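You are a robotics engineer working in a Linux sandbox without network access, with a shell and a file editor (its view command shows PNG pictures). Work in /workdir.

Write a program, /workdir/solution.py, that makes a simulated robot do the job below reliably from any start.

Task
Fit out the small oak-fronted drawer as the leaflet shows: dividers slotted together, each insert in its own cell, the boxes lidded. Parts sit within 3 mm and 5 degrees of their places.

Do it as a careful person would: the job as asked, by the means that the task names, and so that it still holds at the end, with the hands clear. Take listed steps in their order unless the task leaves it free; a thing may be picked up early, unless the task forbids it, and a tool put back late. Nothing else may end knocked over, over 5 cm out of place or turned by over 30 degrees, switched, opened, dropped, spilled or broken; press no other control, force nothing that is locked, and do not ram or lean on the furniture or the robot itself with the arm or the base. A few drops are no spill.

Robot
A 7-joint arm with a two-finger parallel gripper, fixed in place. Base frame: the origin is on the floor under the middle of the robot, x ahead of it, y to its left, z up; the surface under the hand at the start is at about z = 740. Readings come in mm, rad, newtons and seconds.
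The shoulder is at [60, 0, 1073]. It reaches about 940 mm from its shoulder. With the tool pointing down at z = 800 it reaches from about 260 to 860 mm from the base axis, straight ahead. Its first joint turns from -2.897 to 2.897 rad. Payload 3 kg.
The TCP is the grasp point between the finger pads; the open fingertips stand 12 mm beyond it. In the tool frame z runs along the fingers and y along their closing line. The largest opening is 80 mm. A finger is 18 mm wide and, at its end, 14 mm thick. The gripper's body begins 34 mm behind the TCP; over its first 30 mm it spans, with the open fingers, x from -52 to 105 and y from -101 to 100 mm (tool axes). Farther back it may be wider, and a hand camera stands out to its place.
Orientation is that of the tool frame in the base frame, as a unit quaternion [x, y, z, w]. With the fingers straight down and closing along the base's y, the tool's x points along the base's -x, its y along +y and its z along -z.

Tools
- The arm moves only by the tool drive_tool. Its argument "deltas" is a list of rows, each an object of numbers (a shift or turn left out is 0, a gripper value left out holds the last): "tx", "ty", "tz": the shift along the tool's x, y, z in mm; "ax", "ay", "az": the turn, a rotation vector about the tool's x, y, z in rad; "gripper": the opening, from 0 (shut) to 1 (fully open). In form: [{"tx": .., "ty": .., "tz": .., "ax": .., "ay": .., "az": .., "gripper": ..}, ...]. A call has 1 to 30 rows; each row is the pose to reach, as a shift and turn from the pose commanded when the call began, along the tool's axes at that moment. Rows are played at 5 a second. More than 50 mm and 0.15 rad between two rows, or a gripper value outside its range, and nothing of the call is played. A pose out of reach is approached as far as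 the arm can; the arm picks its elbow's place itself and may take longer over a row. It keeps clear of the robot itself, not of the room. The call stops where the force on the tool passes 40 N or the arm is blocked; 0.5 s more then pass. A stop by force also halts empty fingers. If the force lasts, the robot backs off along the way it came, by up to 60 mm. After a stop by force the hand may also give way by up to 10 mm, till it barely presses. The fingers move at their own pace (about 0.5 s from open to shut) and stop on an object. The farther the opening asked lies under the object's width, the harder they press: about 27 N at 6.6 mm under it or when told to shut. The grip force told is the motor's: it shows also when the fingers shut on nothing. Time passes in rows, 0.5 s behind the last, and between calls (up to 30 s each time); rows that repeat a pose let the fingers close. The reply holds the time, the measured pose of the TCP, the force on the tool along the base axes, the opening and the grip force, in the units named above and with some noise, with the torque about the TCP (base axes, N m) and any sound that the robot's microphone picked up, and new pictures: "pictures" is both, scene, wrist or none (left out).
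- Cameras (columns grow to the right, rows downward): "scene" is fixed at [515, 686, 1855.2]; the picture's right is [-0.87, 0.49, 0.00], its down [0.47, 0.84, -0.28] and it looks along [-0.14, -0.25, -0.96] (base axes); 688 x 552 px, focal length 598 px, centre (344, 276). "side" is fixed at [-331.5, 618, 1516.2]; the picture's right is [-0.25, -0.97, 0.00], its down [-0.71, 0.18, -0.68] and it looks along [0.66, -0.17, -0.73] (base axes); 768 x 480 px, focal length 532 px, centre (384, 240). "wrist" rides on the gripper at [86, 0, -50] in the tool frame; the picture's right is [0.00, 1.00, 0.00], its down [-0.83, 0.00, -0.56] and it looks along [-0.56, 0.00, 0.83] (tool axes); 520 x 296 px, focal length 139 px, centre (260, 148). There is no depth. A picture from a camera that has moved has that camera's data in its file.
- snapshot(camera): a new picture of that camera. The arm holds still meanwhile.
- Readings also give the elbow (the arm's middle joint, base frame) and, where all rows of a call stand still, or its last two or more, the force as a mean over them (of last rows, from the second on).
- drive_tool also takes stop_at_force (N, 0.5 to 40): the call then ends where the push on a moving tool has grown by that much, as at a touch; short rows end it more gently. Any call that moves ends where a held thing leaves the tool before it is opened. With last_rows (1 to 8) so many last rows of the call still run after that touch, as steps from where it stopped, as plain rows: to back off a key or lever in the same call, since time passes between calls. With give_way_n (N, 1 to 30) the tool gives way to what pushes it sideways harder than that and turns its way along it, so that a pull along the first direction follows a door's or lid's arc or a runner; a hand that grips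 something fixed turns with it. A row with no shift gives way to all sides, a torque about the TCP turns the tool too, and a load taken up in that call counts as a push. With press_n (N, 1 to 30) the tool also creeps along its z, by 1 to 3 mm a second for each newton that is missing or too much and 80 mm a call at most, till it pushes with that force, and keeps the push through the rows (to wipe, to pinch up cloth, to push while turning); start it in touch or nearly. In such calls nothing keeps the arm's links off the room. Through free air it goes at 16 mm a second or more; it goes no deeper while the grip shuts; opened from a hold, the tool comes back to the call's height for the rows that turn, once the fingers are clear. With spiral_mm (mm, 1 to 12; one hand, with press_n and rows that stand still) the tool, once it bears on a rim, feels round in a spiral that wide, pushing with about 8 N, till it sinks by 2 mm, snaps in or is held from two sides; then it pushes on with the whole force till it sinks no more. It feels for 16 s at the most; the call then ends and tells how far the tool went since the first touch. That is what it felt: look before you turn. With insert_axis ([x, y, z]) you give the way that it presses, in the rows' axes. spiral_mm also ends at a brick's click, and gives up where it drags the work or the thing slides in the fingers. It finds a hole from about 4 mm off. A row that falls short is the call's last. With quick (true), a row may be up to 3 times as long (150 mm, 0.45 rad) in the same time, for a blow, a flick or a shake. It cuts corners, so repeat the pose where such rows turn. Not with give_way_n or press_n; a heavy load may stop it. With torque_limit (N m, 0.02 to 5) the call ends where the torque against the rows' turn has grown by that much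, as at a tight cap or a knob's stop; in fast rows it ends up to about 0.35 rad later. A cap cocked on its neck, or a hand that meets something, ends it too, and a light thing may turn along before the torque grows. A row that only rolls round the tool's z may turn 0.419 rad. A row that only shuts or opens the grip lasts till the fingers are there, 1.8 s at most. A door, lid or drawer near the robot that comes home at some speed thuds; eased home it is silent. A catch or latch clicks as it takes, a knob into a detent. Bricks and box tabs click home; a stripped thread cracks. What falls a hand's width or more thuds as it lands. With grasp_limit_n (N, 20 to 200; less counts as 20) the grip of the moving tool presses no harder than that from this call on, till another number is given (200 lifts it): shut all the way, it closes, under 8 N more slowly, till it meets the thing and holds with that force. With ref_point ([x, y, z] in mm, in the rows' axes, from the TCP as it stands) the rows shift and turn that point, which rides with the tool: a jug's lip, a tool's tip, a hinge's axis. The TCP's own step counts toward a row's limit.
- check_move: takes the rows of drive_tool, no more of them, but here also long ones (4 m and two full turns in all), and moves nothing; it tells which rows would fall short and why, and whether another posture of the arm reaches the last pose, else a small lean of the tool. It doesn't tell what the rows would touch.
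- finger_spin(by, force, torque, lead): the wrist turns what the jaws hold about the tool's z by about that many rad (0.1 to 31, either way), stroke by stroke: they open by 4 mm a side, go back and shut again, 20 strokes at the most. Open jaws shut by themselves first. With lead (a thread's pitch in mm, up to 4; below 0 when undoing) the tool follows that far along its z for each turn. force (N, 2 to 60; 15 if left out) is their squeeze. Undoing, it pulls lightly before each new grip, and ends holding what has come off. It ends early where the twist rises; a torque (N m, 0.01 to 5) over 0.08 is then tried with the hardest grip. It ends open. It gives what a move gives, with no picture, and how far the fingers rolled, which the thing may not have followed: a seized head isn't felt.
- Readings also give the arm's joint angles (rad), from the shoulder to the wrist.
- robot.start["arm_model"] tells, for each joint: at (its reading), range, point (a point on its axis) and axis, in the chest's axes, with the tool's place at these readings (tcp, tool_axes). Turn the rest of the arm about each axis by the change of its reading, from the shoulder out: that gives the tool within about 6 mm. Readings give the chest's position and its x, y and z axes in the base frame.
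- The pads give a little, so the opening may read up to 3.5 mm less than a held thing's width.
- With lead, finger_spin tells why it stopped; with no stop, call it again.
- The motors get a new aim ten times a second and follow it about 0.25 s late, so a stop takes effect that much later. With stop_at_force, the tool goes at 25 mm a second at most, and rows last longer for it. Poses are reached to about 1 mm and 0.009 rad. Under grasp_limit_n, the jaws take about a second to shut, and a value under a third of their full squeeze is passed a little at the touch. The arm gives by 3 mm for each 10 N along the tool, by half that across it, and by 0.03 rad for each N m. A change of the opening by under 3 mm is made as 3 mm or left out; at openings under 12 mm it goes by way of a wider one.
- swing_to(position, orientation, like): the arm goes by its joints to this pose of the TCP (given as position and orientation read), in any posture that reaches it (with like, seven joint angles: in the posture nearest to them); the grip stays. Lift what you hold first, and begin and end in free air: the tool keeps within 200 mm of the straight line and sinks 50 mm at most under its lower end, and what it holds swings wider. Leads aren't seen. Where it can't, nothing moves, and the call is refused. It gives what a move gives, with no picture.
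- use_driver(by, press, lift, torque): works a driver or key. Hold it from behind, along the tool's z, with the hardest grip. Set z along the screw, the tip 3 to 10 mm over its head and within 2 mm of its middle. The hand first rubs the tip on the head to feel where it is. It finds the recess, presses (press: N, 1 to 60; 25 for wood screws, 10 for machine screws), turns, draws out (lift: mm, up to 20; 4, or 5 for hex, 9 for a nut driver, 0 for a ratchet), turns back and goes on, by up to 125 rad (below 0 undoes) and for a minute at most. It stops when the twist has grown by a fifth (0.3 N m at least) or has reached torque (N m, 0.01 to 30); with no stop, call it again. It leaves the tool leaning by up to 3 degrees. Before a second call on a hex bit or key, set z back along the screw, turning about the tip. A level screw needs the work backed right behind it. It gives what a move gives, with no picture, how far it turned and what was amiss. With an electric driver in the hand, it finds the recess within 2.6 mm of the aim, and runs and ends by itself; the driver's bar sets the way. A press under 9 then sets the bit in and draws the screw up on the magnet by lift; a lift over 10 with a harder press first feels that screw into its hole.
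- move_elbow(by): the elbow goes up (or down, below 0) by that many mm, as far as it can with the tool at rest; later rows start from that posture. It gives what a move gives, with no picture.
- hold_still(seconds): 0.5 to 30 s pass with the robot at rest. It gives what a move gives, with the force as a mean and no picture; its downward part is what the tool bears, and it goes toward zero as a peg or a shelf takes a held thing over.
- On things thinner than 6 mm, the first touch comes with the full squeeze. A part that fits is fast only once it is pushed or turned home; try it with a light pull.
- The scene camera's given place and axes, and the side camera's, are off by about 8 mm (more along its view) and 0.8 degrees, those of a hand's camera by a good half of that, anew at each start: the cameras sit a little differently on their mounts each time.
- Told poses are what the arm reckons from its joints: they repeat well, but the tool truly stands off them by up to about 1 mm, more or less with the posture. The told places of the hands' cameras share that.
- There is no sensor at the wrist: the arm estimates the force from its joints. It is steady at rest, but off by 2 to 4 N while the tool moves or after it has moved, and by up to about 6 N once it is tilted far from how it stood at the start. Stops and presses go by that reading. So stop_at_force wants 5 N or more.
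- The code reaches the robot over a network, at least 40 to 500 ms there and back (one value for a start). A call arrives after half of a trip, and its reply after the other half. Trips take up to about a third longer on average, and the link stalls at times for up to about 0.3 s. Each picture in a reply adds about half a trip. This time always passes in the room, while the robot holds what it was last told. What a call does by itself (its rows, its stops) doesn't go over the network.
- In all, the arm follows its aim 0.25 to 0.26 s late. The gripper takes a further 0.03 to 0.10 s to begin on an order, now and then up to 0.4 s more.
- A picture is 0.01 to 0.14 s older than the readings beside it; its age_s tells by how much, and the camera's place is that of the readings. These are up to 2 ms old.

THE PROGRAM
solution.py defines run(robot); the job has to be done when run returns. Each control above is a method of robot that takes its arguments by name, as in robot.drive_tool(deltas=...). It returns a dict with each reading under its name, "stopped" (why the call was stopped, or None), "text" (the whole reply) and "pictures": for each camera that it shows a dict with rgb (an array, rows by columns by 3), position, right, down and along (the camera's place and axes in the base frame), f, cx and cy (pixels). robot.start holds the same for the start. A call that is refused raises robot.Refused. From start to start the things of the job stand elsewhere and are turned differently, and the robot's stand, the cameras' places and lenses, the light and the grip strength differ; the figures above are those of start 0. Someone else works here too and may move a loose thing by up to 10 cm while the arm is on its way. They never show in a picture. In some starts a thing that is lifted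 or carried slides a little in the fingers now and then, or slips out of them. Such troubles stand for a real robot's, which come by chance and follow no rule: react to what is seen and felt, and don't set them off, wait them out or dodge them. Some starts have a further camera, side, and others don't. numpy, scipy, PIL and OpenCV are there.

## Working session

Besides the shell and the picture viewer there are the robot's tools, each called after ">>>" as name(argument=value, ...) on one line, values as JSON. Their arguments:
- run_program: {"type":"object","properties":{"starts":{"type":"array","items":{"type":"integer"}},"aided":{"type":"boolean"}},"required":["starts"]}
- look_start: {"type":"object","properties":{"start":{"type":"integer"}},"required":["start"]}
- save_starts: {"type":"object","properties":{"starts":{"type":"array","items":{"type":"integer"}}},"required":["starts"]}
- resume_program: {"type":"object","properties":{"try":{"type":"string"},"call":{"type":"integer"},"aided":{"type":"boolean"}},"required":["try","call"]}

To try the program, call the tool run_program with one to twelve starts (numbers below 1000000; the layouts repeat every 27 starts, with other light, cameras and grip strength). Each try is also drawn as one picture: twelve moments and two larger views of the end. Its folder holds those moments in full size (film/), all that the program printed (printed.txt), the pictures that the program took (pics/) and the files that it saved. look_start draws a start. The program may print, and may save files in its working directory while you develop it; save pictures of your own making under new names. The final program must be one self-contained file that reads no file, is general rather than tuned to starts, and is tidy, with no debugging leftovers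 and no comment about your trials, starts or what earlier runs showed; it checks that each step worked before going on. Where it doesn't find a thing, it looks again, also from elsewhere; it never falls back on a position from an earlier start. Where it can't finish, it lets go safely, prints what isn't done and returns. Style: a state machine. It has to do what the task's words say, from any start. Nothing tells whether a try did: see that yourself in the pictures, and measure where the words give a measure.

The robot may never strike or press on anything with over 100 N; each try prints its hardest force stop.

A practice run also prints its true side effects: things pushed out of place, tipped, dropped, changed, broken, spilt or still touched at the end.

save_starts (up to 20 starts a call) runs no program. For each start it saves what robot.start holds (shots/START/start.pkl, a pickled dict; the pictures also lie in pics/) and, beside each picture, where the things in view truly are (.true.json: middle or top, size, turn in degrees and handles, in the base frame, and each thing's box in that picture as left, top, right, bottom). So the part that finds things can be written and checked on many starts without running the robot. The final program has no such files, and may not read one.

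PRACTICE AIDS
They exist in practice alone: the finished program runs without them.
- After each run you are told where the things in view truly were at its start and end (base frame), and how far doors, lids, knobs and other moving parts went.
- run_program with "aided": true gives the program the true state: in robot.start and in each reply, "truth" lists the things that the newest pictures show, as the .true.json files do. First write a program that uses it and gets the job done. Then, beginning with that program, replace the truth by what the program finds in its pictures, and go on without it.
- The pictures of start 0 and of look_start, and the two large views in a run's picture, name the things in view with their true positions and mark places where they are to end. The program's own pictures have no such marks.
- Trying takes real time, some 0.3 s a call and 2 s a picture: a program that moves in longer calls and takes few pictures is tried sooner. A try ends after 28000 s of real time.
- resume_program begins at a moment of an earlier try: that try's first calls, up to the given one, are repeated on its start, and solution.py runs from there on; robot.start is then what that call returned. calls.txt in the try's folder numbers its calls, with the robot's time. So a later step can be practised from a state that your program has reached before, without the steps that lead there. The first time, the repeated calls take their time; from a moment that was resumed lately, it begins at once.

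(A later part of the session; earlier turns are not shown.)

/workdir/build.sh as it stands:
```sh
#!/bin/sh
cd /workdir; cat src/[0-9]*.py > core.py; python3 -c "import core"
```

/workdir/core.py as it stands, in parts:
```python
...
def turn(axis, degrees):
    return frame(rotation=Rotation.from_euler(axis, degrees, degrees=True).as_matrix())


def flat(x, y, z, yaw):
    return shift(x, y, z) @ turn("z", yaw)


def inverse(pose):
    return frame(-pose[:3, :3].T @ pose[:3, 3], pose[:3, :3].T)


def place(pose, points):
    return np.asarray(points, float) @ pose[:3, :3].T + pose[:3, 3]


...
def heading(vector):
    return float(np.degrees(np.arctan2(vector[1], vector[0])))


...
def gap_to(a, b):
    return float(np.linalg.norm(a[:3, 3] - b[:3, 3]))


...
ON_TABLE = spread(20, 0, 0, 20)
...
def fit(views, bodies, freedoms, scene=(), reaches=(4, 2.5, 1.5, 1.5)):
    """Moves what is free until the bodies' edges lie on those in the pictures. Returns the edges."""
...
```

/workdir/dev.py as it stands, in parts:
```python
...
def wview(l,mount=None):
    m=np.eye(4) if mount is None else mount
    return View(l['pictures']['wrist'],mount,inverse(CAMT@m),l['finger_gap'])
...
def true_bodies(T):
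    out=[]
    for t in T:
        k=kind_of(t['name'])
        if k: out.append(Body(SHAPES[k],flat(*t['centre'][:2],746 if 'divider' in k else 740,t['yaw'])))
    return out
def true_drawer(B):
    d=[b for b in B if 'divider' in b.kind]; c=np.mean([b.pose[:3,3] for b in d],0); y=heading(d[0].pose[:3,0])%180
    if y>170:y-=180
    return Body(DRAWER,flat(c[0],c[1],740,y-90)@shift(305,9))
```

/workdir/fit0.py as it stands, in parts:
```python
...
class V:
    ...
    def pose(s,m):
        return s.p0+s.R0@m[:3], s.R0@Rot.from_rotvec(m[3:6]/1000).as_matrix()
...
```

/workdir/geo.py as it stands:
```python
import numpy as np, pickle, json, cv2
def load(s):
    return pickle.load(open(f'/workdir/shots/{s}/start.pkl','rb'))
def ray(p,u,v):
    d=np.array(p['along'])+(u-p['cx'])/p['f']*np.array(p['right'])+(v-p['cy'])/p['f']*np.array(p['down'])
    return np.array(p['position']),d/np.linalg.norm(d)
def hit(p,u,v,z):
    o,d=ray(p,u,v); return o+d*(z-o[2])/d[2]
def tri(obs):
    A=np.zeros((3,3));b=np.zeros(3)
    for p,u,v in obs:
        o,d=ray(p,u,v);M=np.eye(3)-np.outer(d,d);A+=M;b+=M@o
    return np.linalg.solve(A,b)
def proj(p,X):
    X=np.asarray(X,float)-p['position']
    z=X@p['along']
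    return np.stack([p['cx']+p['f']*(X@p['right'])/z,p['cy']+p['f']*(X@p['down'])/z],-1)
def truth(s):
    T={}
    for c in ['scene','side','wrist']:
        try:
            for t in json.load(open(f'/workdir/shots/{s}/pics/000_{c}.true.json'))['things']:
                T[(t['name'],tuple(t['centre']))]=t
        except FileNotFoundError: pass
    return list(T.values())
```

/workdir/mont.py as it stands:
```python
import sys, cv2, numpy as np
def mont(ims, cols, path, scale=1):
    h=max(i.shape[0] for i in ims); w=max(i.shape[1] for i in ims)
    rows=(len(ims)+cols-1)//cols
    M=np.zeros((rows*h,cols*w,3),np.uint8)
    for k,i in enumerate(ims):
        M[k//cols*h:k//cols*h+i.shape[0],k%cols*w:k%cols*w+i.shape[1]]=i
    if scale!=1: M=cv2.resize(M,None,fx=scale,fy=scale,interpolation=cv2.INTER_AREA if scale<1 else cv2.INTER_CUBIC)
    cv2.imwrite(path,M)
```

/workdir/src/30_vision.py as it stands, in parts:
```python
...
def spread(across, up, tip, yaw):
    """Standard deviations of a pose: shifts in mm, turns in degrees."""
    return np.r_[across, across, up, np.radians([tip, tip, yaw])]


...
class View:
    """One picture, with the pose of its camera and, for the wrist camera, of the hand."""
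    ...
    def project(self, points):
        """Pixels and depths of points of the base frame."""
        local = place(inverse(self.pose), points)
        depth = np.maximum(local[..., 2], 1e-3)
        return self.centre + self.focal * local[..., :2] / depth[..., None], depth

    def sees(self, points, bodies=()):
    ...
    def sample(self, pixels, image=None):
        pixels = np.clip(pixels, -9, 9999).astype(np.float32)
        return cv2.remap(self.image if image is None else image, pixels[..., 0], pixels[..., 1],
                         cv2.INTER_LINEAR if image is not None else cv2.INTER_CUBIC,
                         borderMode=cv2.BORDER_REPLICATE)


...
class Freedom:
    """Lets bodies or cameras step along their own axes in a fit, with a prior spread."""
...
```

View /workdir/runs/013_start0/ov.png

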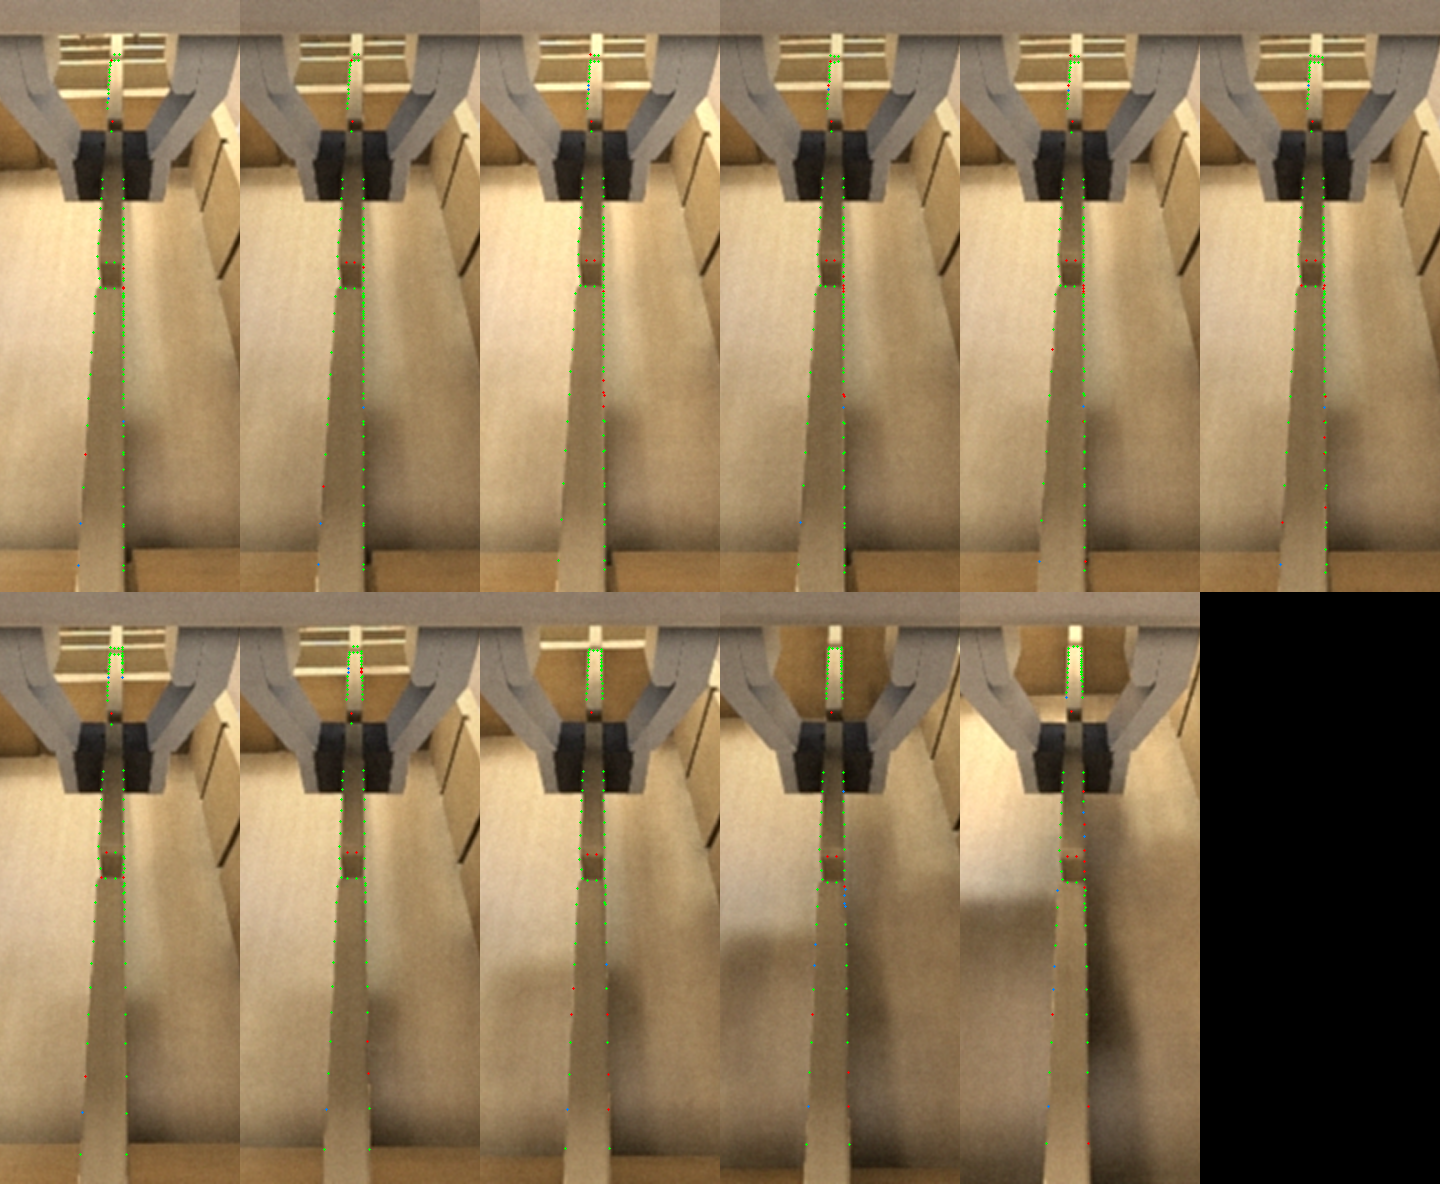

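```bash
cd /workdir; cat > t4.py <<'EOF'
from dev import *
import geo,glob
def logcol(rgb):
    x=np.log(rgb.astype(np.float32)+8); return np.stack([x.mean(-1),x[...,0]-x[...,1],x[...,2]-x[...,1]],-1)
S={}
def add(k,v,P,scene,ref):
    P=P[v.sees(P,scene)]
    if len(P): S.setdefault(k,[]).append(np.c_[v.sample(v.project(P)[0][:,None],lc)[:,0]-ref])
rng=np.random.default_rng(0)
for f in sorted(glob.glob('runs/007_start*/log.pkl')):
    L=pickle.load(open(f,'rb')); s=int(f.split('start')[1].split('/')[0]); B=true_bodies(geo.truth(s)); D=true_drawer(B)
    views=[wview(l) for t,l in L if t=='cal']; fm=Freedom(views,spread(4,4,.6,.6)); fit(views,[D],[fm,Freedom([D],ON_TABLE)],reaches=(8,6,4,3,2)); mount=inverse(views[0].told)@views[0].pose
    pickle.dump((mount,D.pose),open(f.replace('log','cal'),'wb'))
    for t,l in L:
        if t not in('over','parts','rack'): continue
        v=wview(l,mount); lc=logcol(v.rgb); sc=B+[D]
        P=place(D.pose,rng.uniform([-480,-170,0],[560,130,0],(3000,3))); P=P[v.sees(P,sc)]
        ref=np.median(v.sample(v.project(P)[0][:,None],lc)[:,0],0); add('table',v,P,sc,ref)
        if t=='over': print(s,ref)
        add('dfloor',v,place(D.pose,rng.uniform([-120,-90,8],[120,90,8],(100,3))),sc,ref)
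        add('panel',v,place(D.pose,rng.uniform([-150,-122,95],[150,-112,95],(100,3))),sc,ref)
        for b in B:
            if gap_to(b.pose,v.pose)>450: continue
            q=rng.uniform(-25,25,(60,2)); r=np.hypot(*q.T); z=lambda q,h:place(b.pose,np.c_[q,np.full(len(q),h)])
            if b.kind=='box': add('boxtop',v,z(q[abs(q).max(1)<22],56),sc,ref); add('boxside',v,place(b.pose,np.vstack([np.c_[q[:,0],np.full(60,k*29),q[:,1]*.9+28][:,o] for k in(-1,1) for o in([0,1,2],[1,0,2])])),sc,ref)
            if b.kind=='lid': add('lid',v,z(q[r>12],12),sc,ref); add('knob',v,z(q[:5]/6,28),sc,ref)
            if b.kind=='block': add('block',v,z(q[abs(q).min(1)<3],30),sc,ref); add('hole',v,z(q[np.hypot(*(abs(q)-16).T)<7],30),sc,ref)
            if b.kind=='stand': add('stand',v,z(q[r>12],14),sc,ref)
            if b.kind=='cup': add('cup',v,z(q[r<23],86),sc,ref)
            if 'short' in b.kind: add('divtop',v,z(q*[3,.04],40),sc,ref); add('mat',v,z(q*[3,.2]+[0,20],0),sc,ref)
for k in S:
    X=np.vstack(S[k]); print(k.ljust(8),len(X),*[np.percentile(X[:,j],[2,16,50,84,98]) for j in range(3)])
EOF
python3 t4.py
```

```text
0 [ 5.2   0.15 -0.23]
1 [ 4.96  0.14 -0.23]
10 [ 5.02  0.15 -0.29]
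14 [ 5.05  0.15 -0.26]
3 [ 4.81  0.18 -0.25]
5 [ 5.11  0.22 -0.26]
8 [ 4.92  0.17 -0.22]
table    40901 [-0.98 -0.24  0.    0.18  0.35] [-0.2  -0.02  0.    0.02  0.07] [-0.15 -0.09  0.    0.04  0.08]
dfloor   2247 [-0.28 -0.02  0.15  0.3   0.4 ] [-0.07 -0.    0.02  0.04  0.08] [-0.17 -0.13 -0.09 -0.07 -0.05]
panel    1350 [-0.33 -0.21 -0.09 -0.01  0.04] [-0.01  0.01  0.04  0.06  0.11] [-0.01  0.02  0.05  0.09  0.12]
divtop   1919 [-0.04  0.13  0.26  0.34  0.48] [-0.14 -0.07 -0.01  0.01  0.06] [-0.08 -0.06 -0.04 -0.    0.04]
lid      2749 [-0.84 -0.71 -0.57 -0.33 -0.16] [-0.01  0.03  0.09  0.13  0.17] [-0.09 -0.    0.05  0.11  0.16]
knob     290 [-0.58 -0.35  0.03  0.43  0.59] [-0.15 -0.12  0.08  0.13  0.16] [-0.77 -0.67 -0.51 -0.18  0.15]
cup      1539 [-1.83 -1.32 -1.06 -0.87 -0.61] [-0.16 -0.14 -0.11 -0.08 -0.03] [0.13 0.17 0.2  0.23 0.26]
block    338 [-0.66 -0.59 -0.49 -0.34 -0.06] [0.27 0.35 0.44 0.48 0.51] [-0.23 -0.15 -0.1  -0.02  0.08]
hole     563 [-2.37 -2.05 -1.68 -1.3  -0.97] [0.08 0.31 0.68 0.88 1.24] [-0.72 -0.46 -0.22  0.05  0.15]
mat      1005 [-1.26 -1.09 -0.88 -0.59  0.2 ] [-0.29 -0.26 -0.22 -0.09  0.01] [-0.05  0.01  0.07  0.09  0.12]
boxtop   2195 [-2.42 -2.08 -1.7  -1.37 -1.03] [-0.02  0.09  0.23  0.31  0.43] [-0.31 -0.19 -0.09  0.06  0.15]
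boxside  4866 [-1.46 -1.07 -0.84 -0.53 -0.23] [0.01 0.06 0.11 0.17 0.22] [-0.2  -0.12 -0.06 -0.01  0.03]
stand    821 [-1.13 -0.97 -0.84 -0.65 -0.45] [-0.13 -0.11 -0.09 -0.07 -0.03] [0.12 0.17 0.19 0.21 0.23]
```

```bash
cd /workdir; cat > t5.py <<'EOF'
from dev import *
import geo
ims=[]
for s in (0,3,5,8,10,14):
    L=pickle.load(open(f'runs/007_start{s}/log.pkl','rb'))
    ims+= [L[i][1]['pictures']['wrist']['rgb'][::-1,::-1,::-1] for i in (0,1,8)]
mont(ims,3,'v/a.png')
S=geo.load(0); S3=geo.load(3); S9=geo.load(9)
mont([S['pictures']['side']['rgb'][...,::-1],S3['pictures']['side']['rgb'][...,::-1],S9['pictures']['scene']['rgb'][...,::-1],geo.load(14)['pictures']['scene']['rgb'][...,::-1]],2,'v/b.png')
EOF
python3 t5.py
```

```text
(no output)
```

View /workdir/v/a.png

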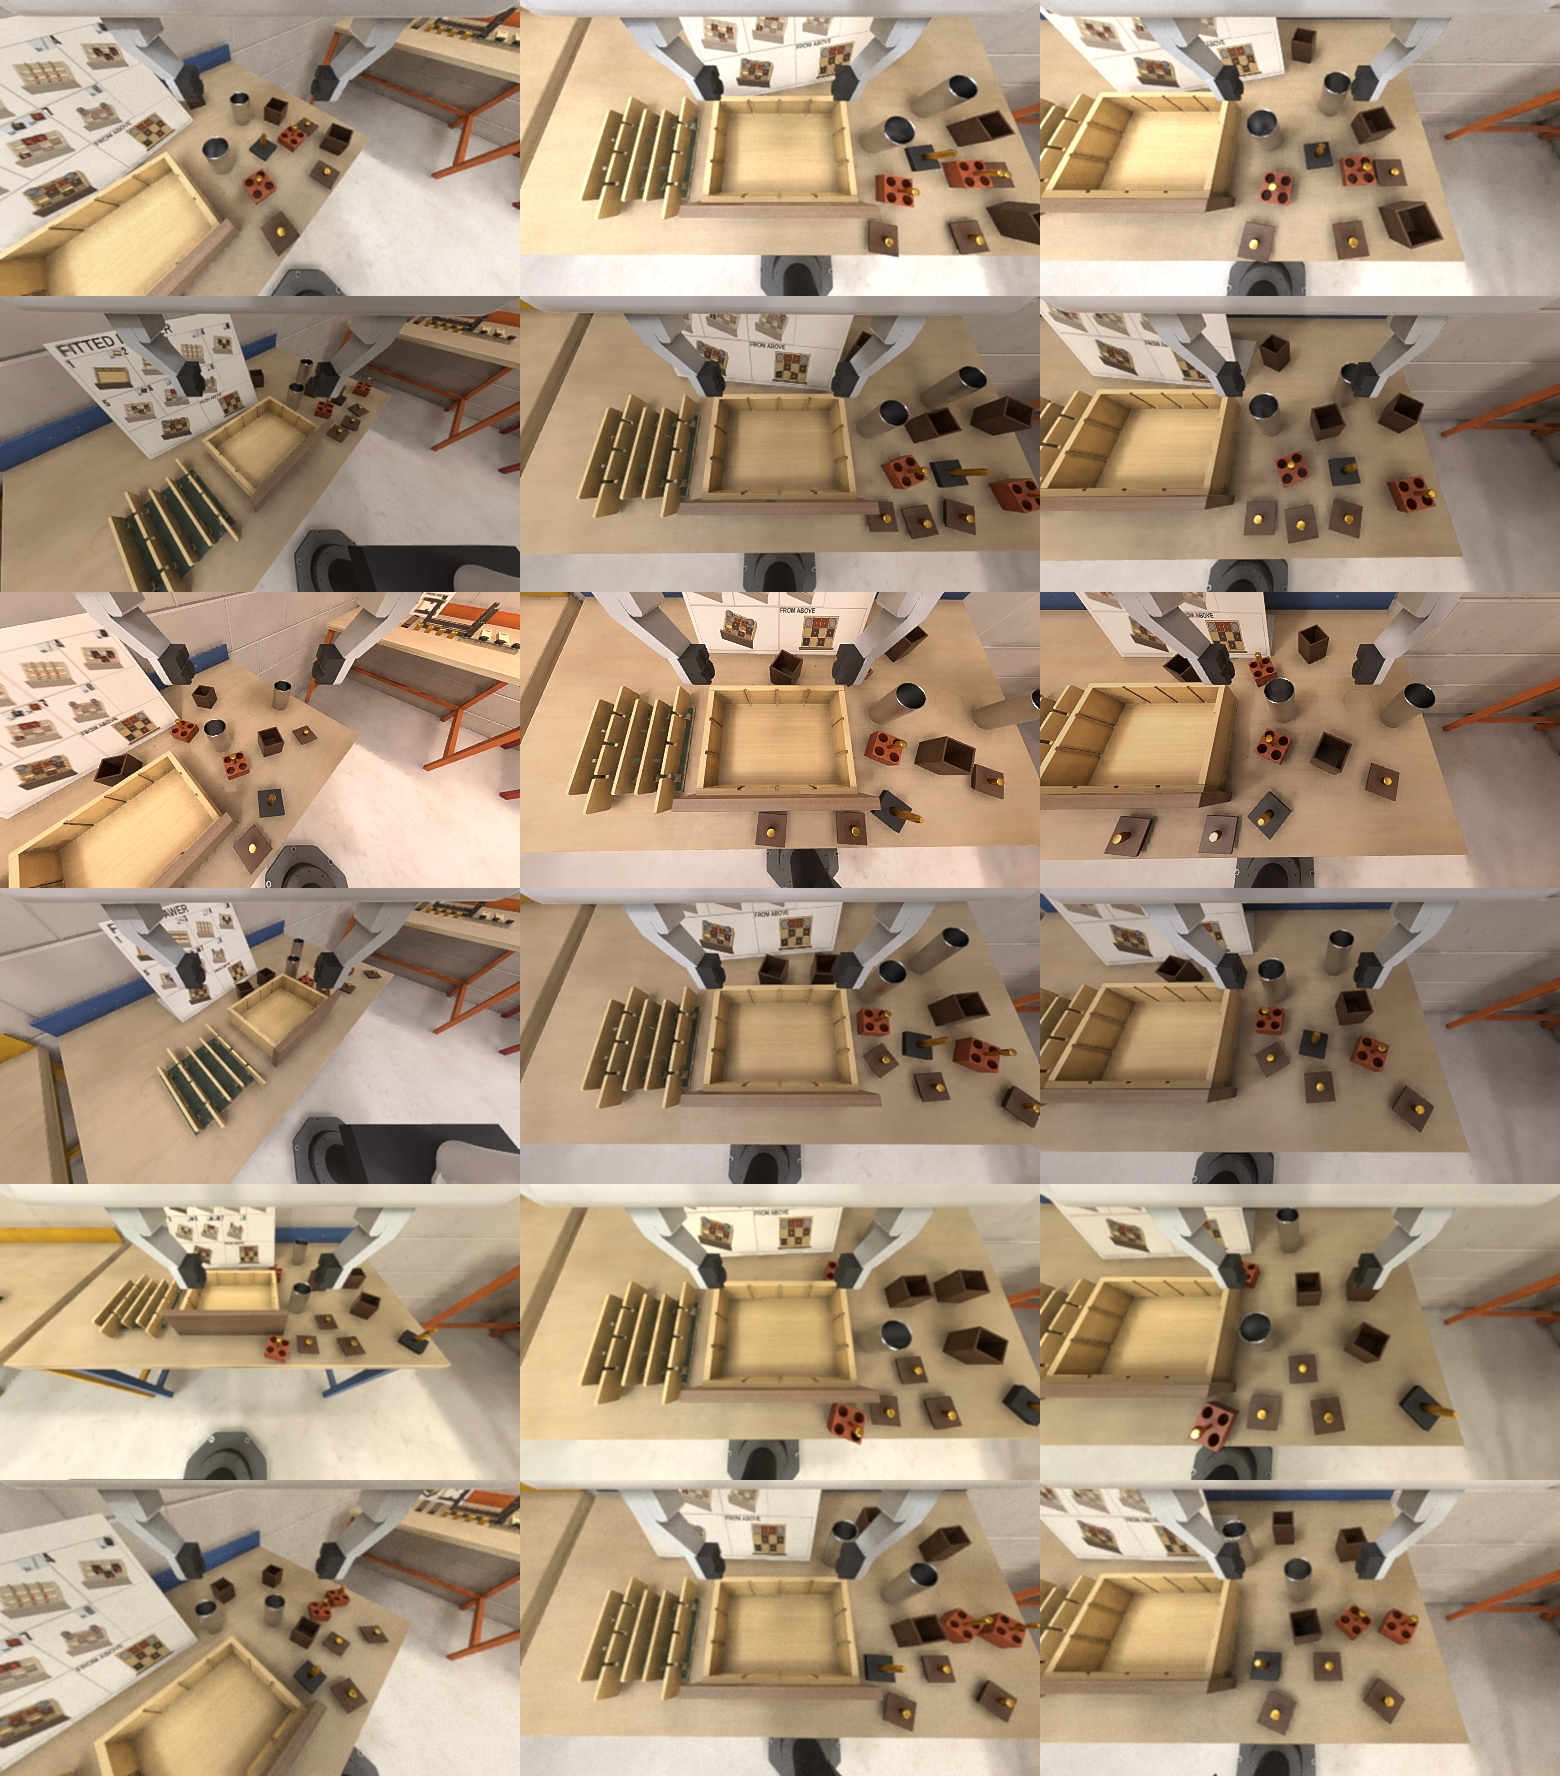

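View /workdir/v/b.png

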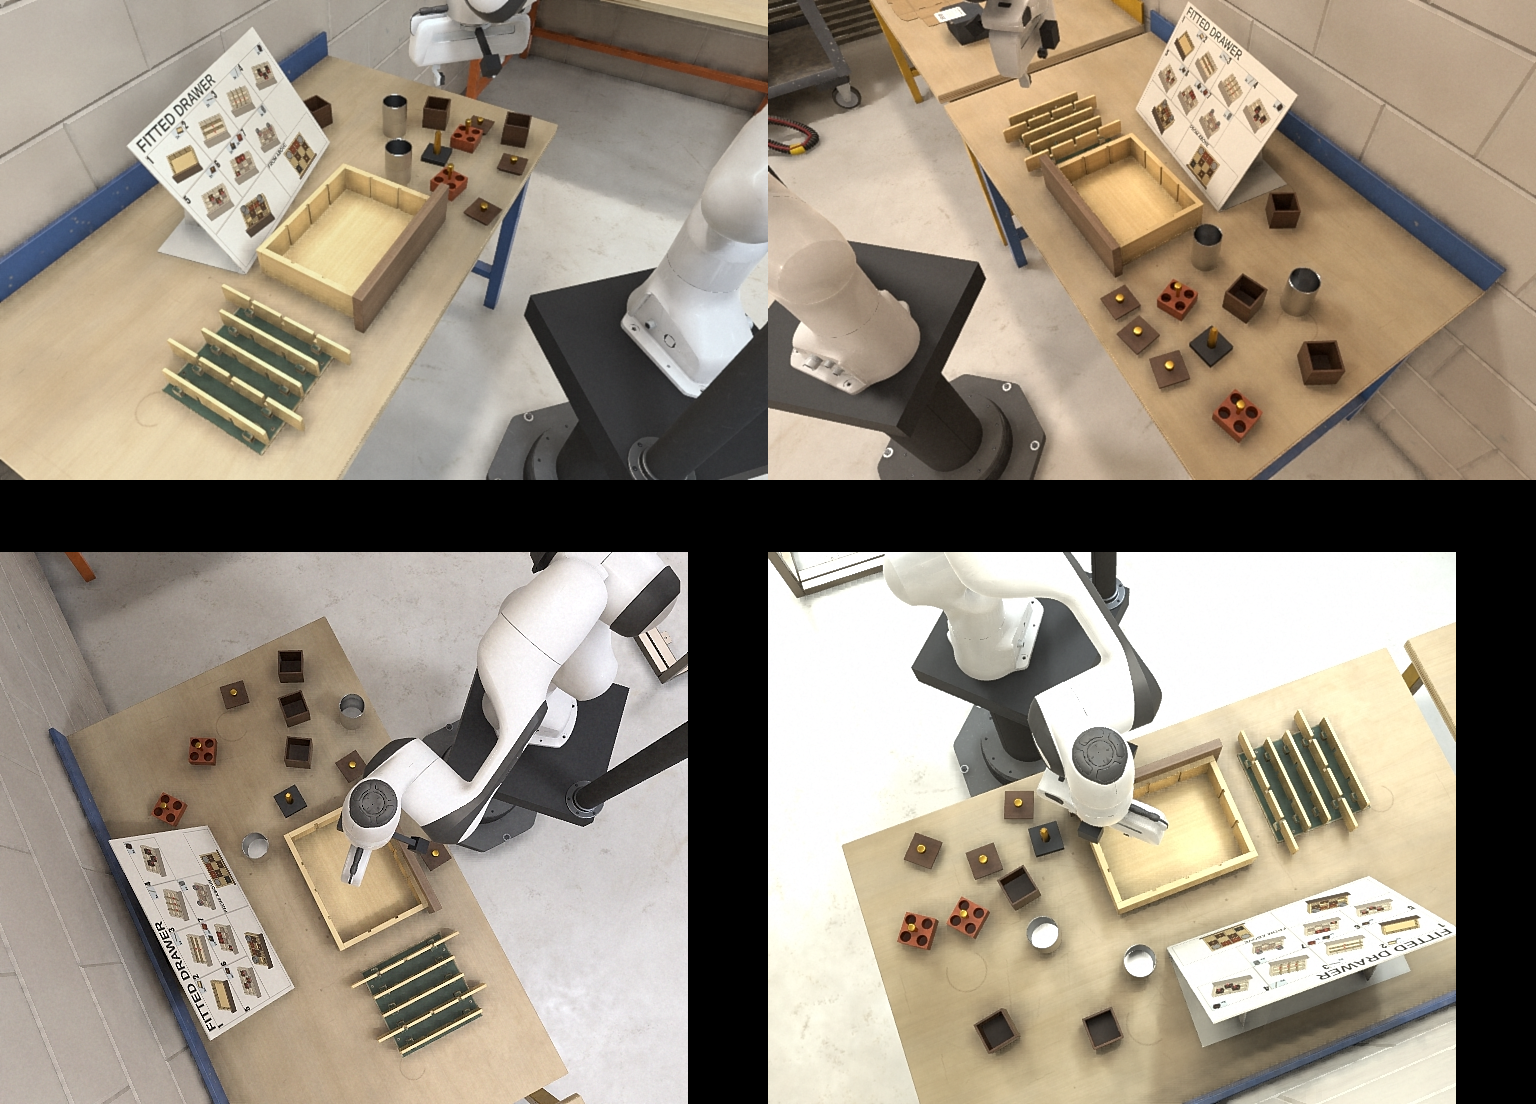

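```bash
cd /workdir; cat > t6.py <<'EOF'
from dev import *
import geo
from scipy.optimize import least_squares
# leaflet corners by hand in two scene views
def leaf(p):
    x,y,yaw,w,h,ln,z0=p; T=flat(x,y,740+z0,yaw)@turn('x',-ln); return place(T,[(-w/2,0,0),(w/2,0,0),(w/2,0,h),(-w/2,0,h)])
for s,obs in ((0,[('side',[(249,270),(330,142),(252,27),(127,145)])]),(3,[('side',[(1137-768,108),(1221-768,207),(1298-768,92),(1188-768,2)])]),(9,[('scene',[(293,990-552),(210,826-552),(110,838-552),(211,1039-552)])])):
    S=geo.load(s); B=true_bodies(geo.truth(s)); D=true_drawer(B); vs=[]
    for c,px in obs:
        v=View(S['pictures'][c]); fit([v],B+[D],[Freedom([v],spread(10,10,1,1))],reaches=(10,8,6,4,3,2,1.5)); vs.append((v,np.array(px)-.5))
    p0=np.r_[place(D.pose,(0,200,0))[:2],heading(D.pose[:3,0]),416,308,30,3]
    r=least_squares(lambda p:np.r_[np.concatenate([(v.project(leaf(p))[0]-px).ravel() for v,px in vs]),p[6]-3],p0)
    print(s,r.x,r.fun,place(inverse(D.pose),np.r_[r.x[:2],740]))
L4=pickle.load(open('runs/004_start0/log.pkl','rb'))
mont([L4[i][1]['pictures']['wrist']['rgb'][::-1,::-1,::-1] for i in (0,3,8,11)],2,'v/a.png',1.5)
EOF
./build.sh; python3 t6.py
```

```text
0 [523.57 590.85 -32.26 417.55 300.71  31.59   3.  ] [-0.76  0.84  0.8  -0.68 -0.87  0.45  0.77 -0.59  0.  ] [ 52.31 178.96   0.  ]
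3 [512.36 623.62 -50.23 413.98 296.36  29.94   3.  ] [-0.21  0.13  0.18 -0.09 -0.16  0.13  0.19 -0.17 -0.  ] [-78.77 194.35   0.  ]
9 [492.46 647.39 -42.97 417.8  310.1   27.54   3.  ] [ 0.42 -1.12 -0.89  0.35  0.96 -0.38 -0.56  0.99 -0.  ] [ 40.26 246.87   0.  ]
```

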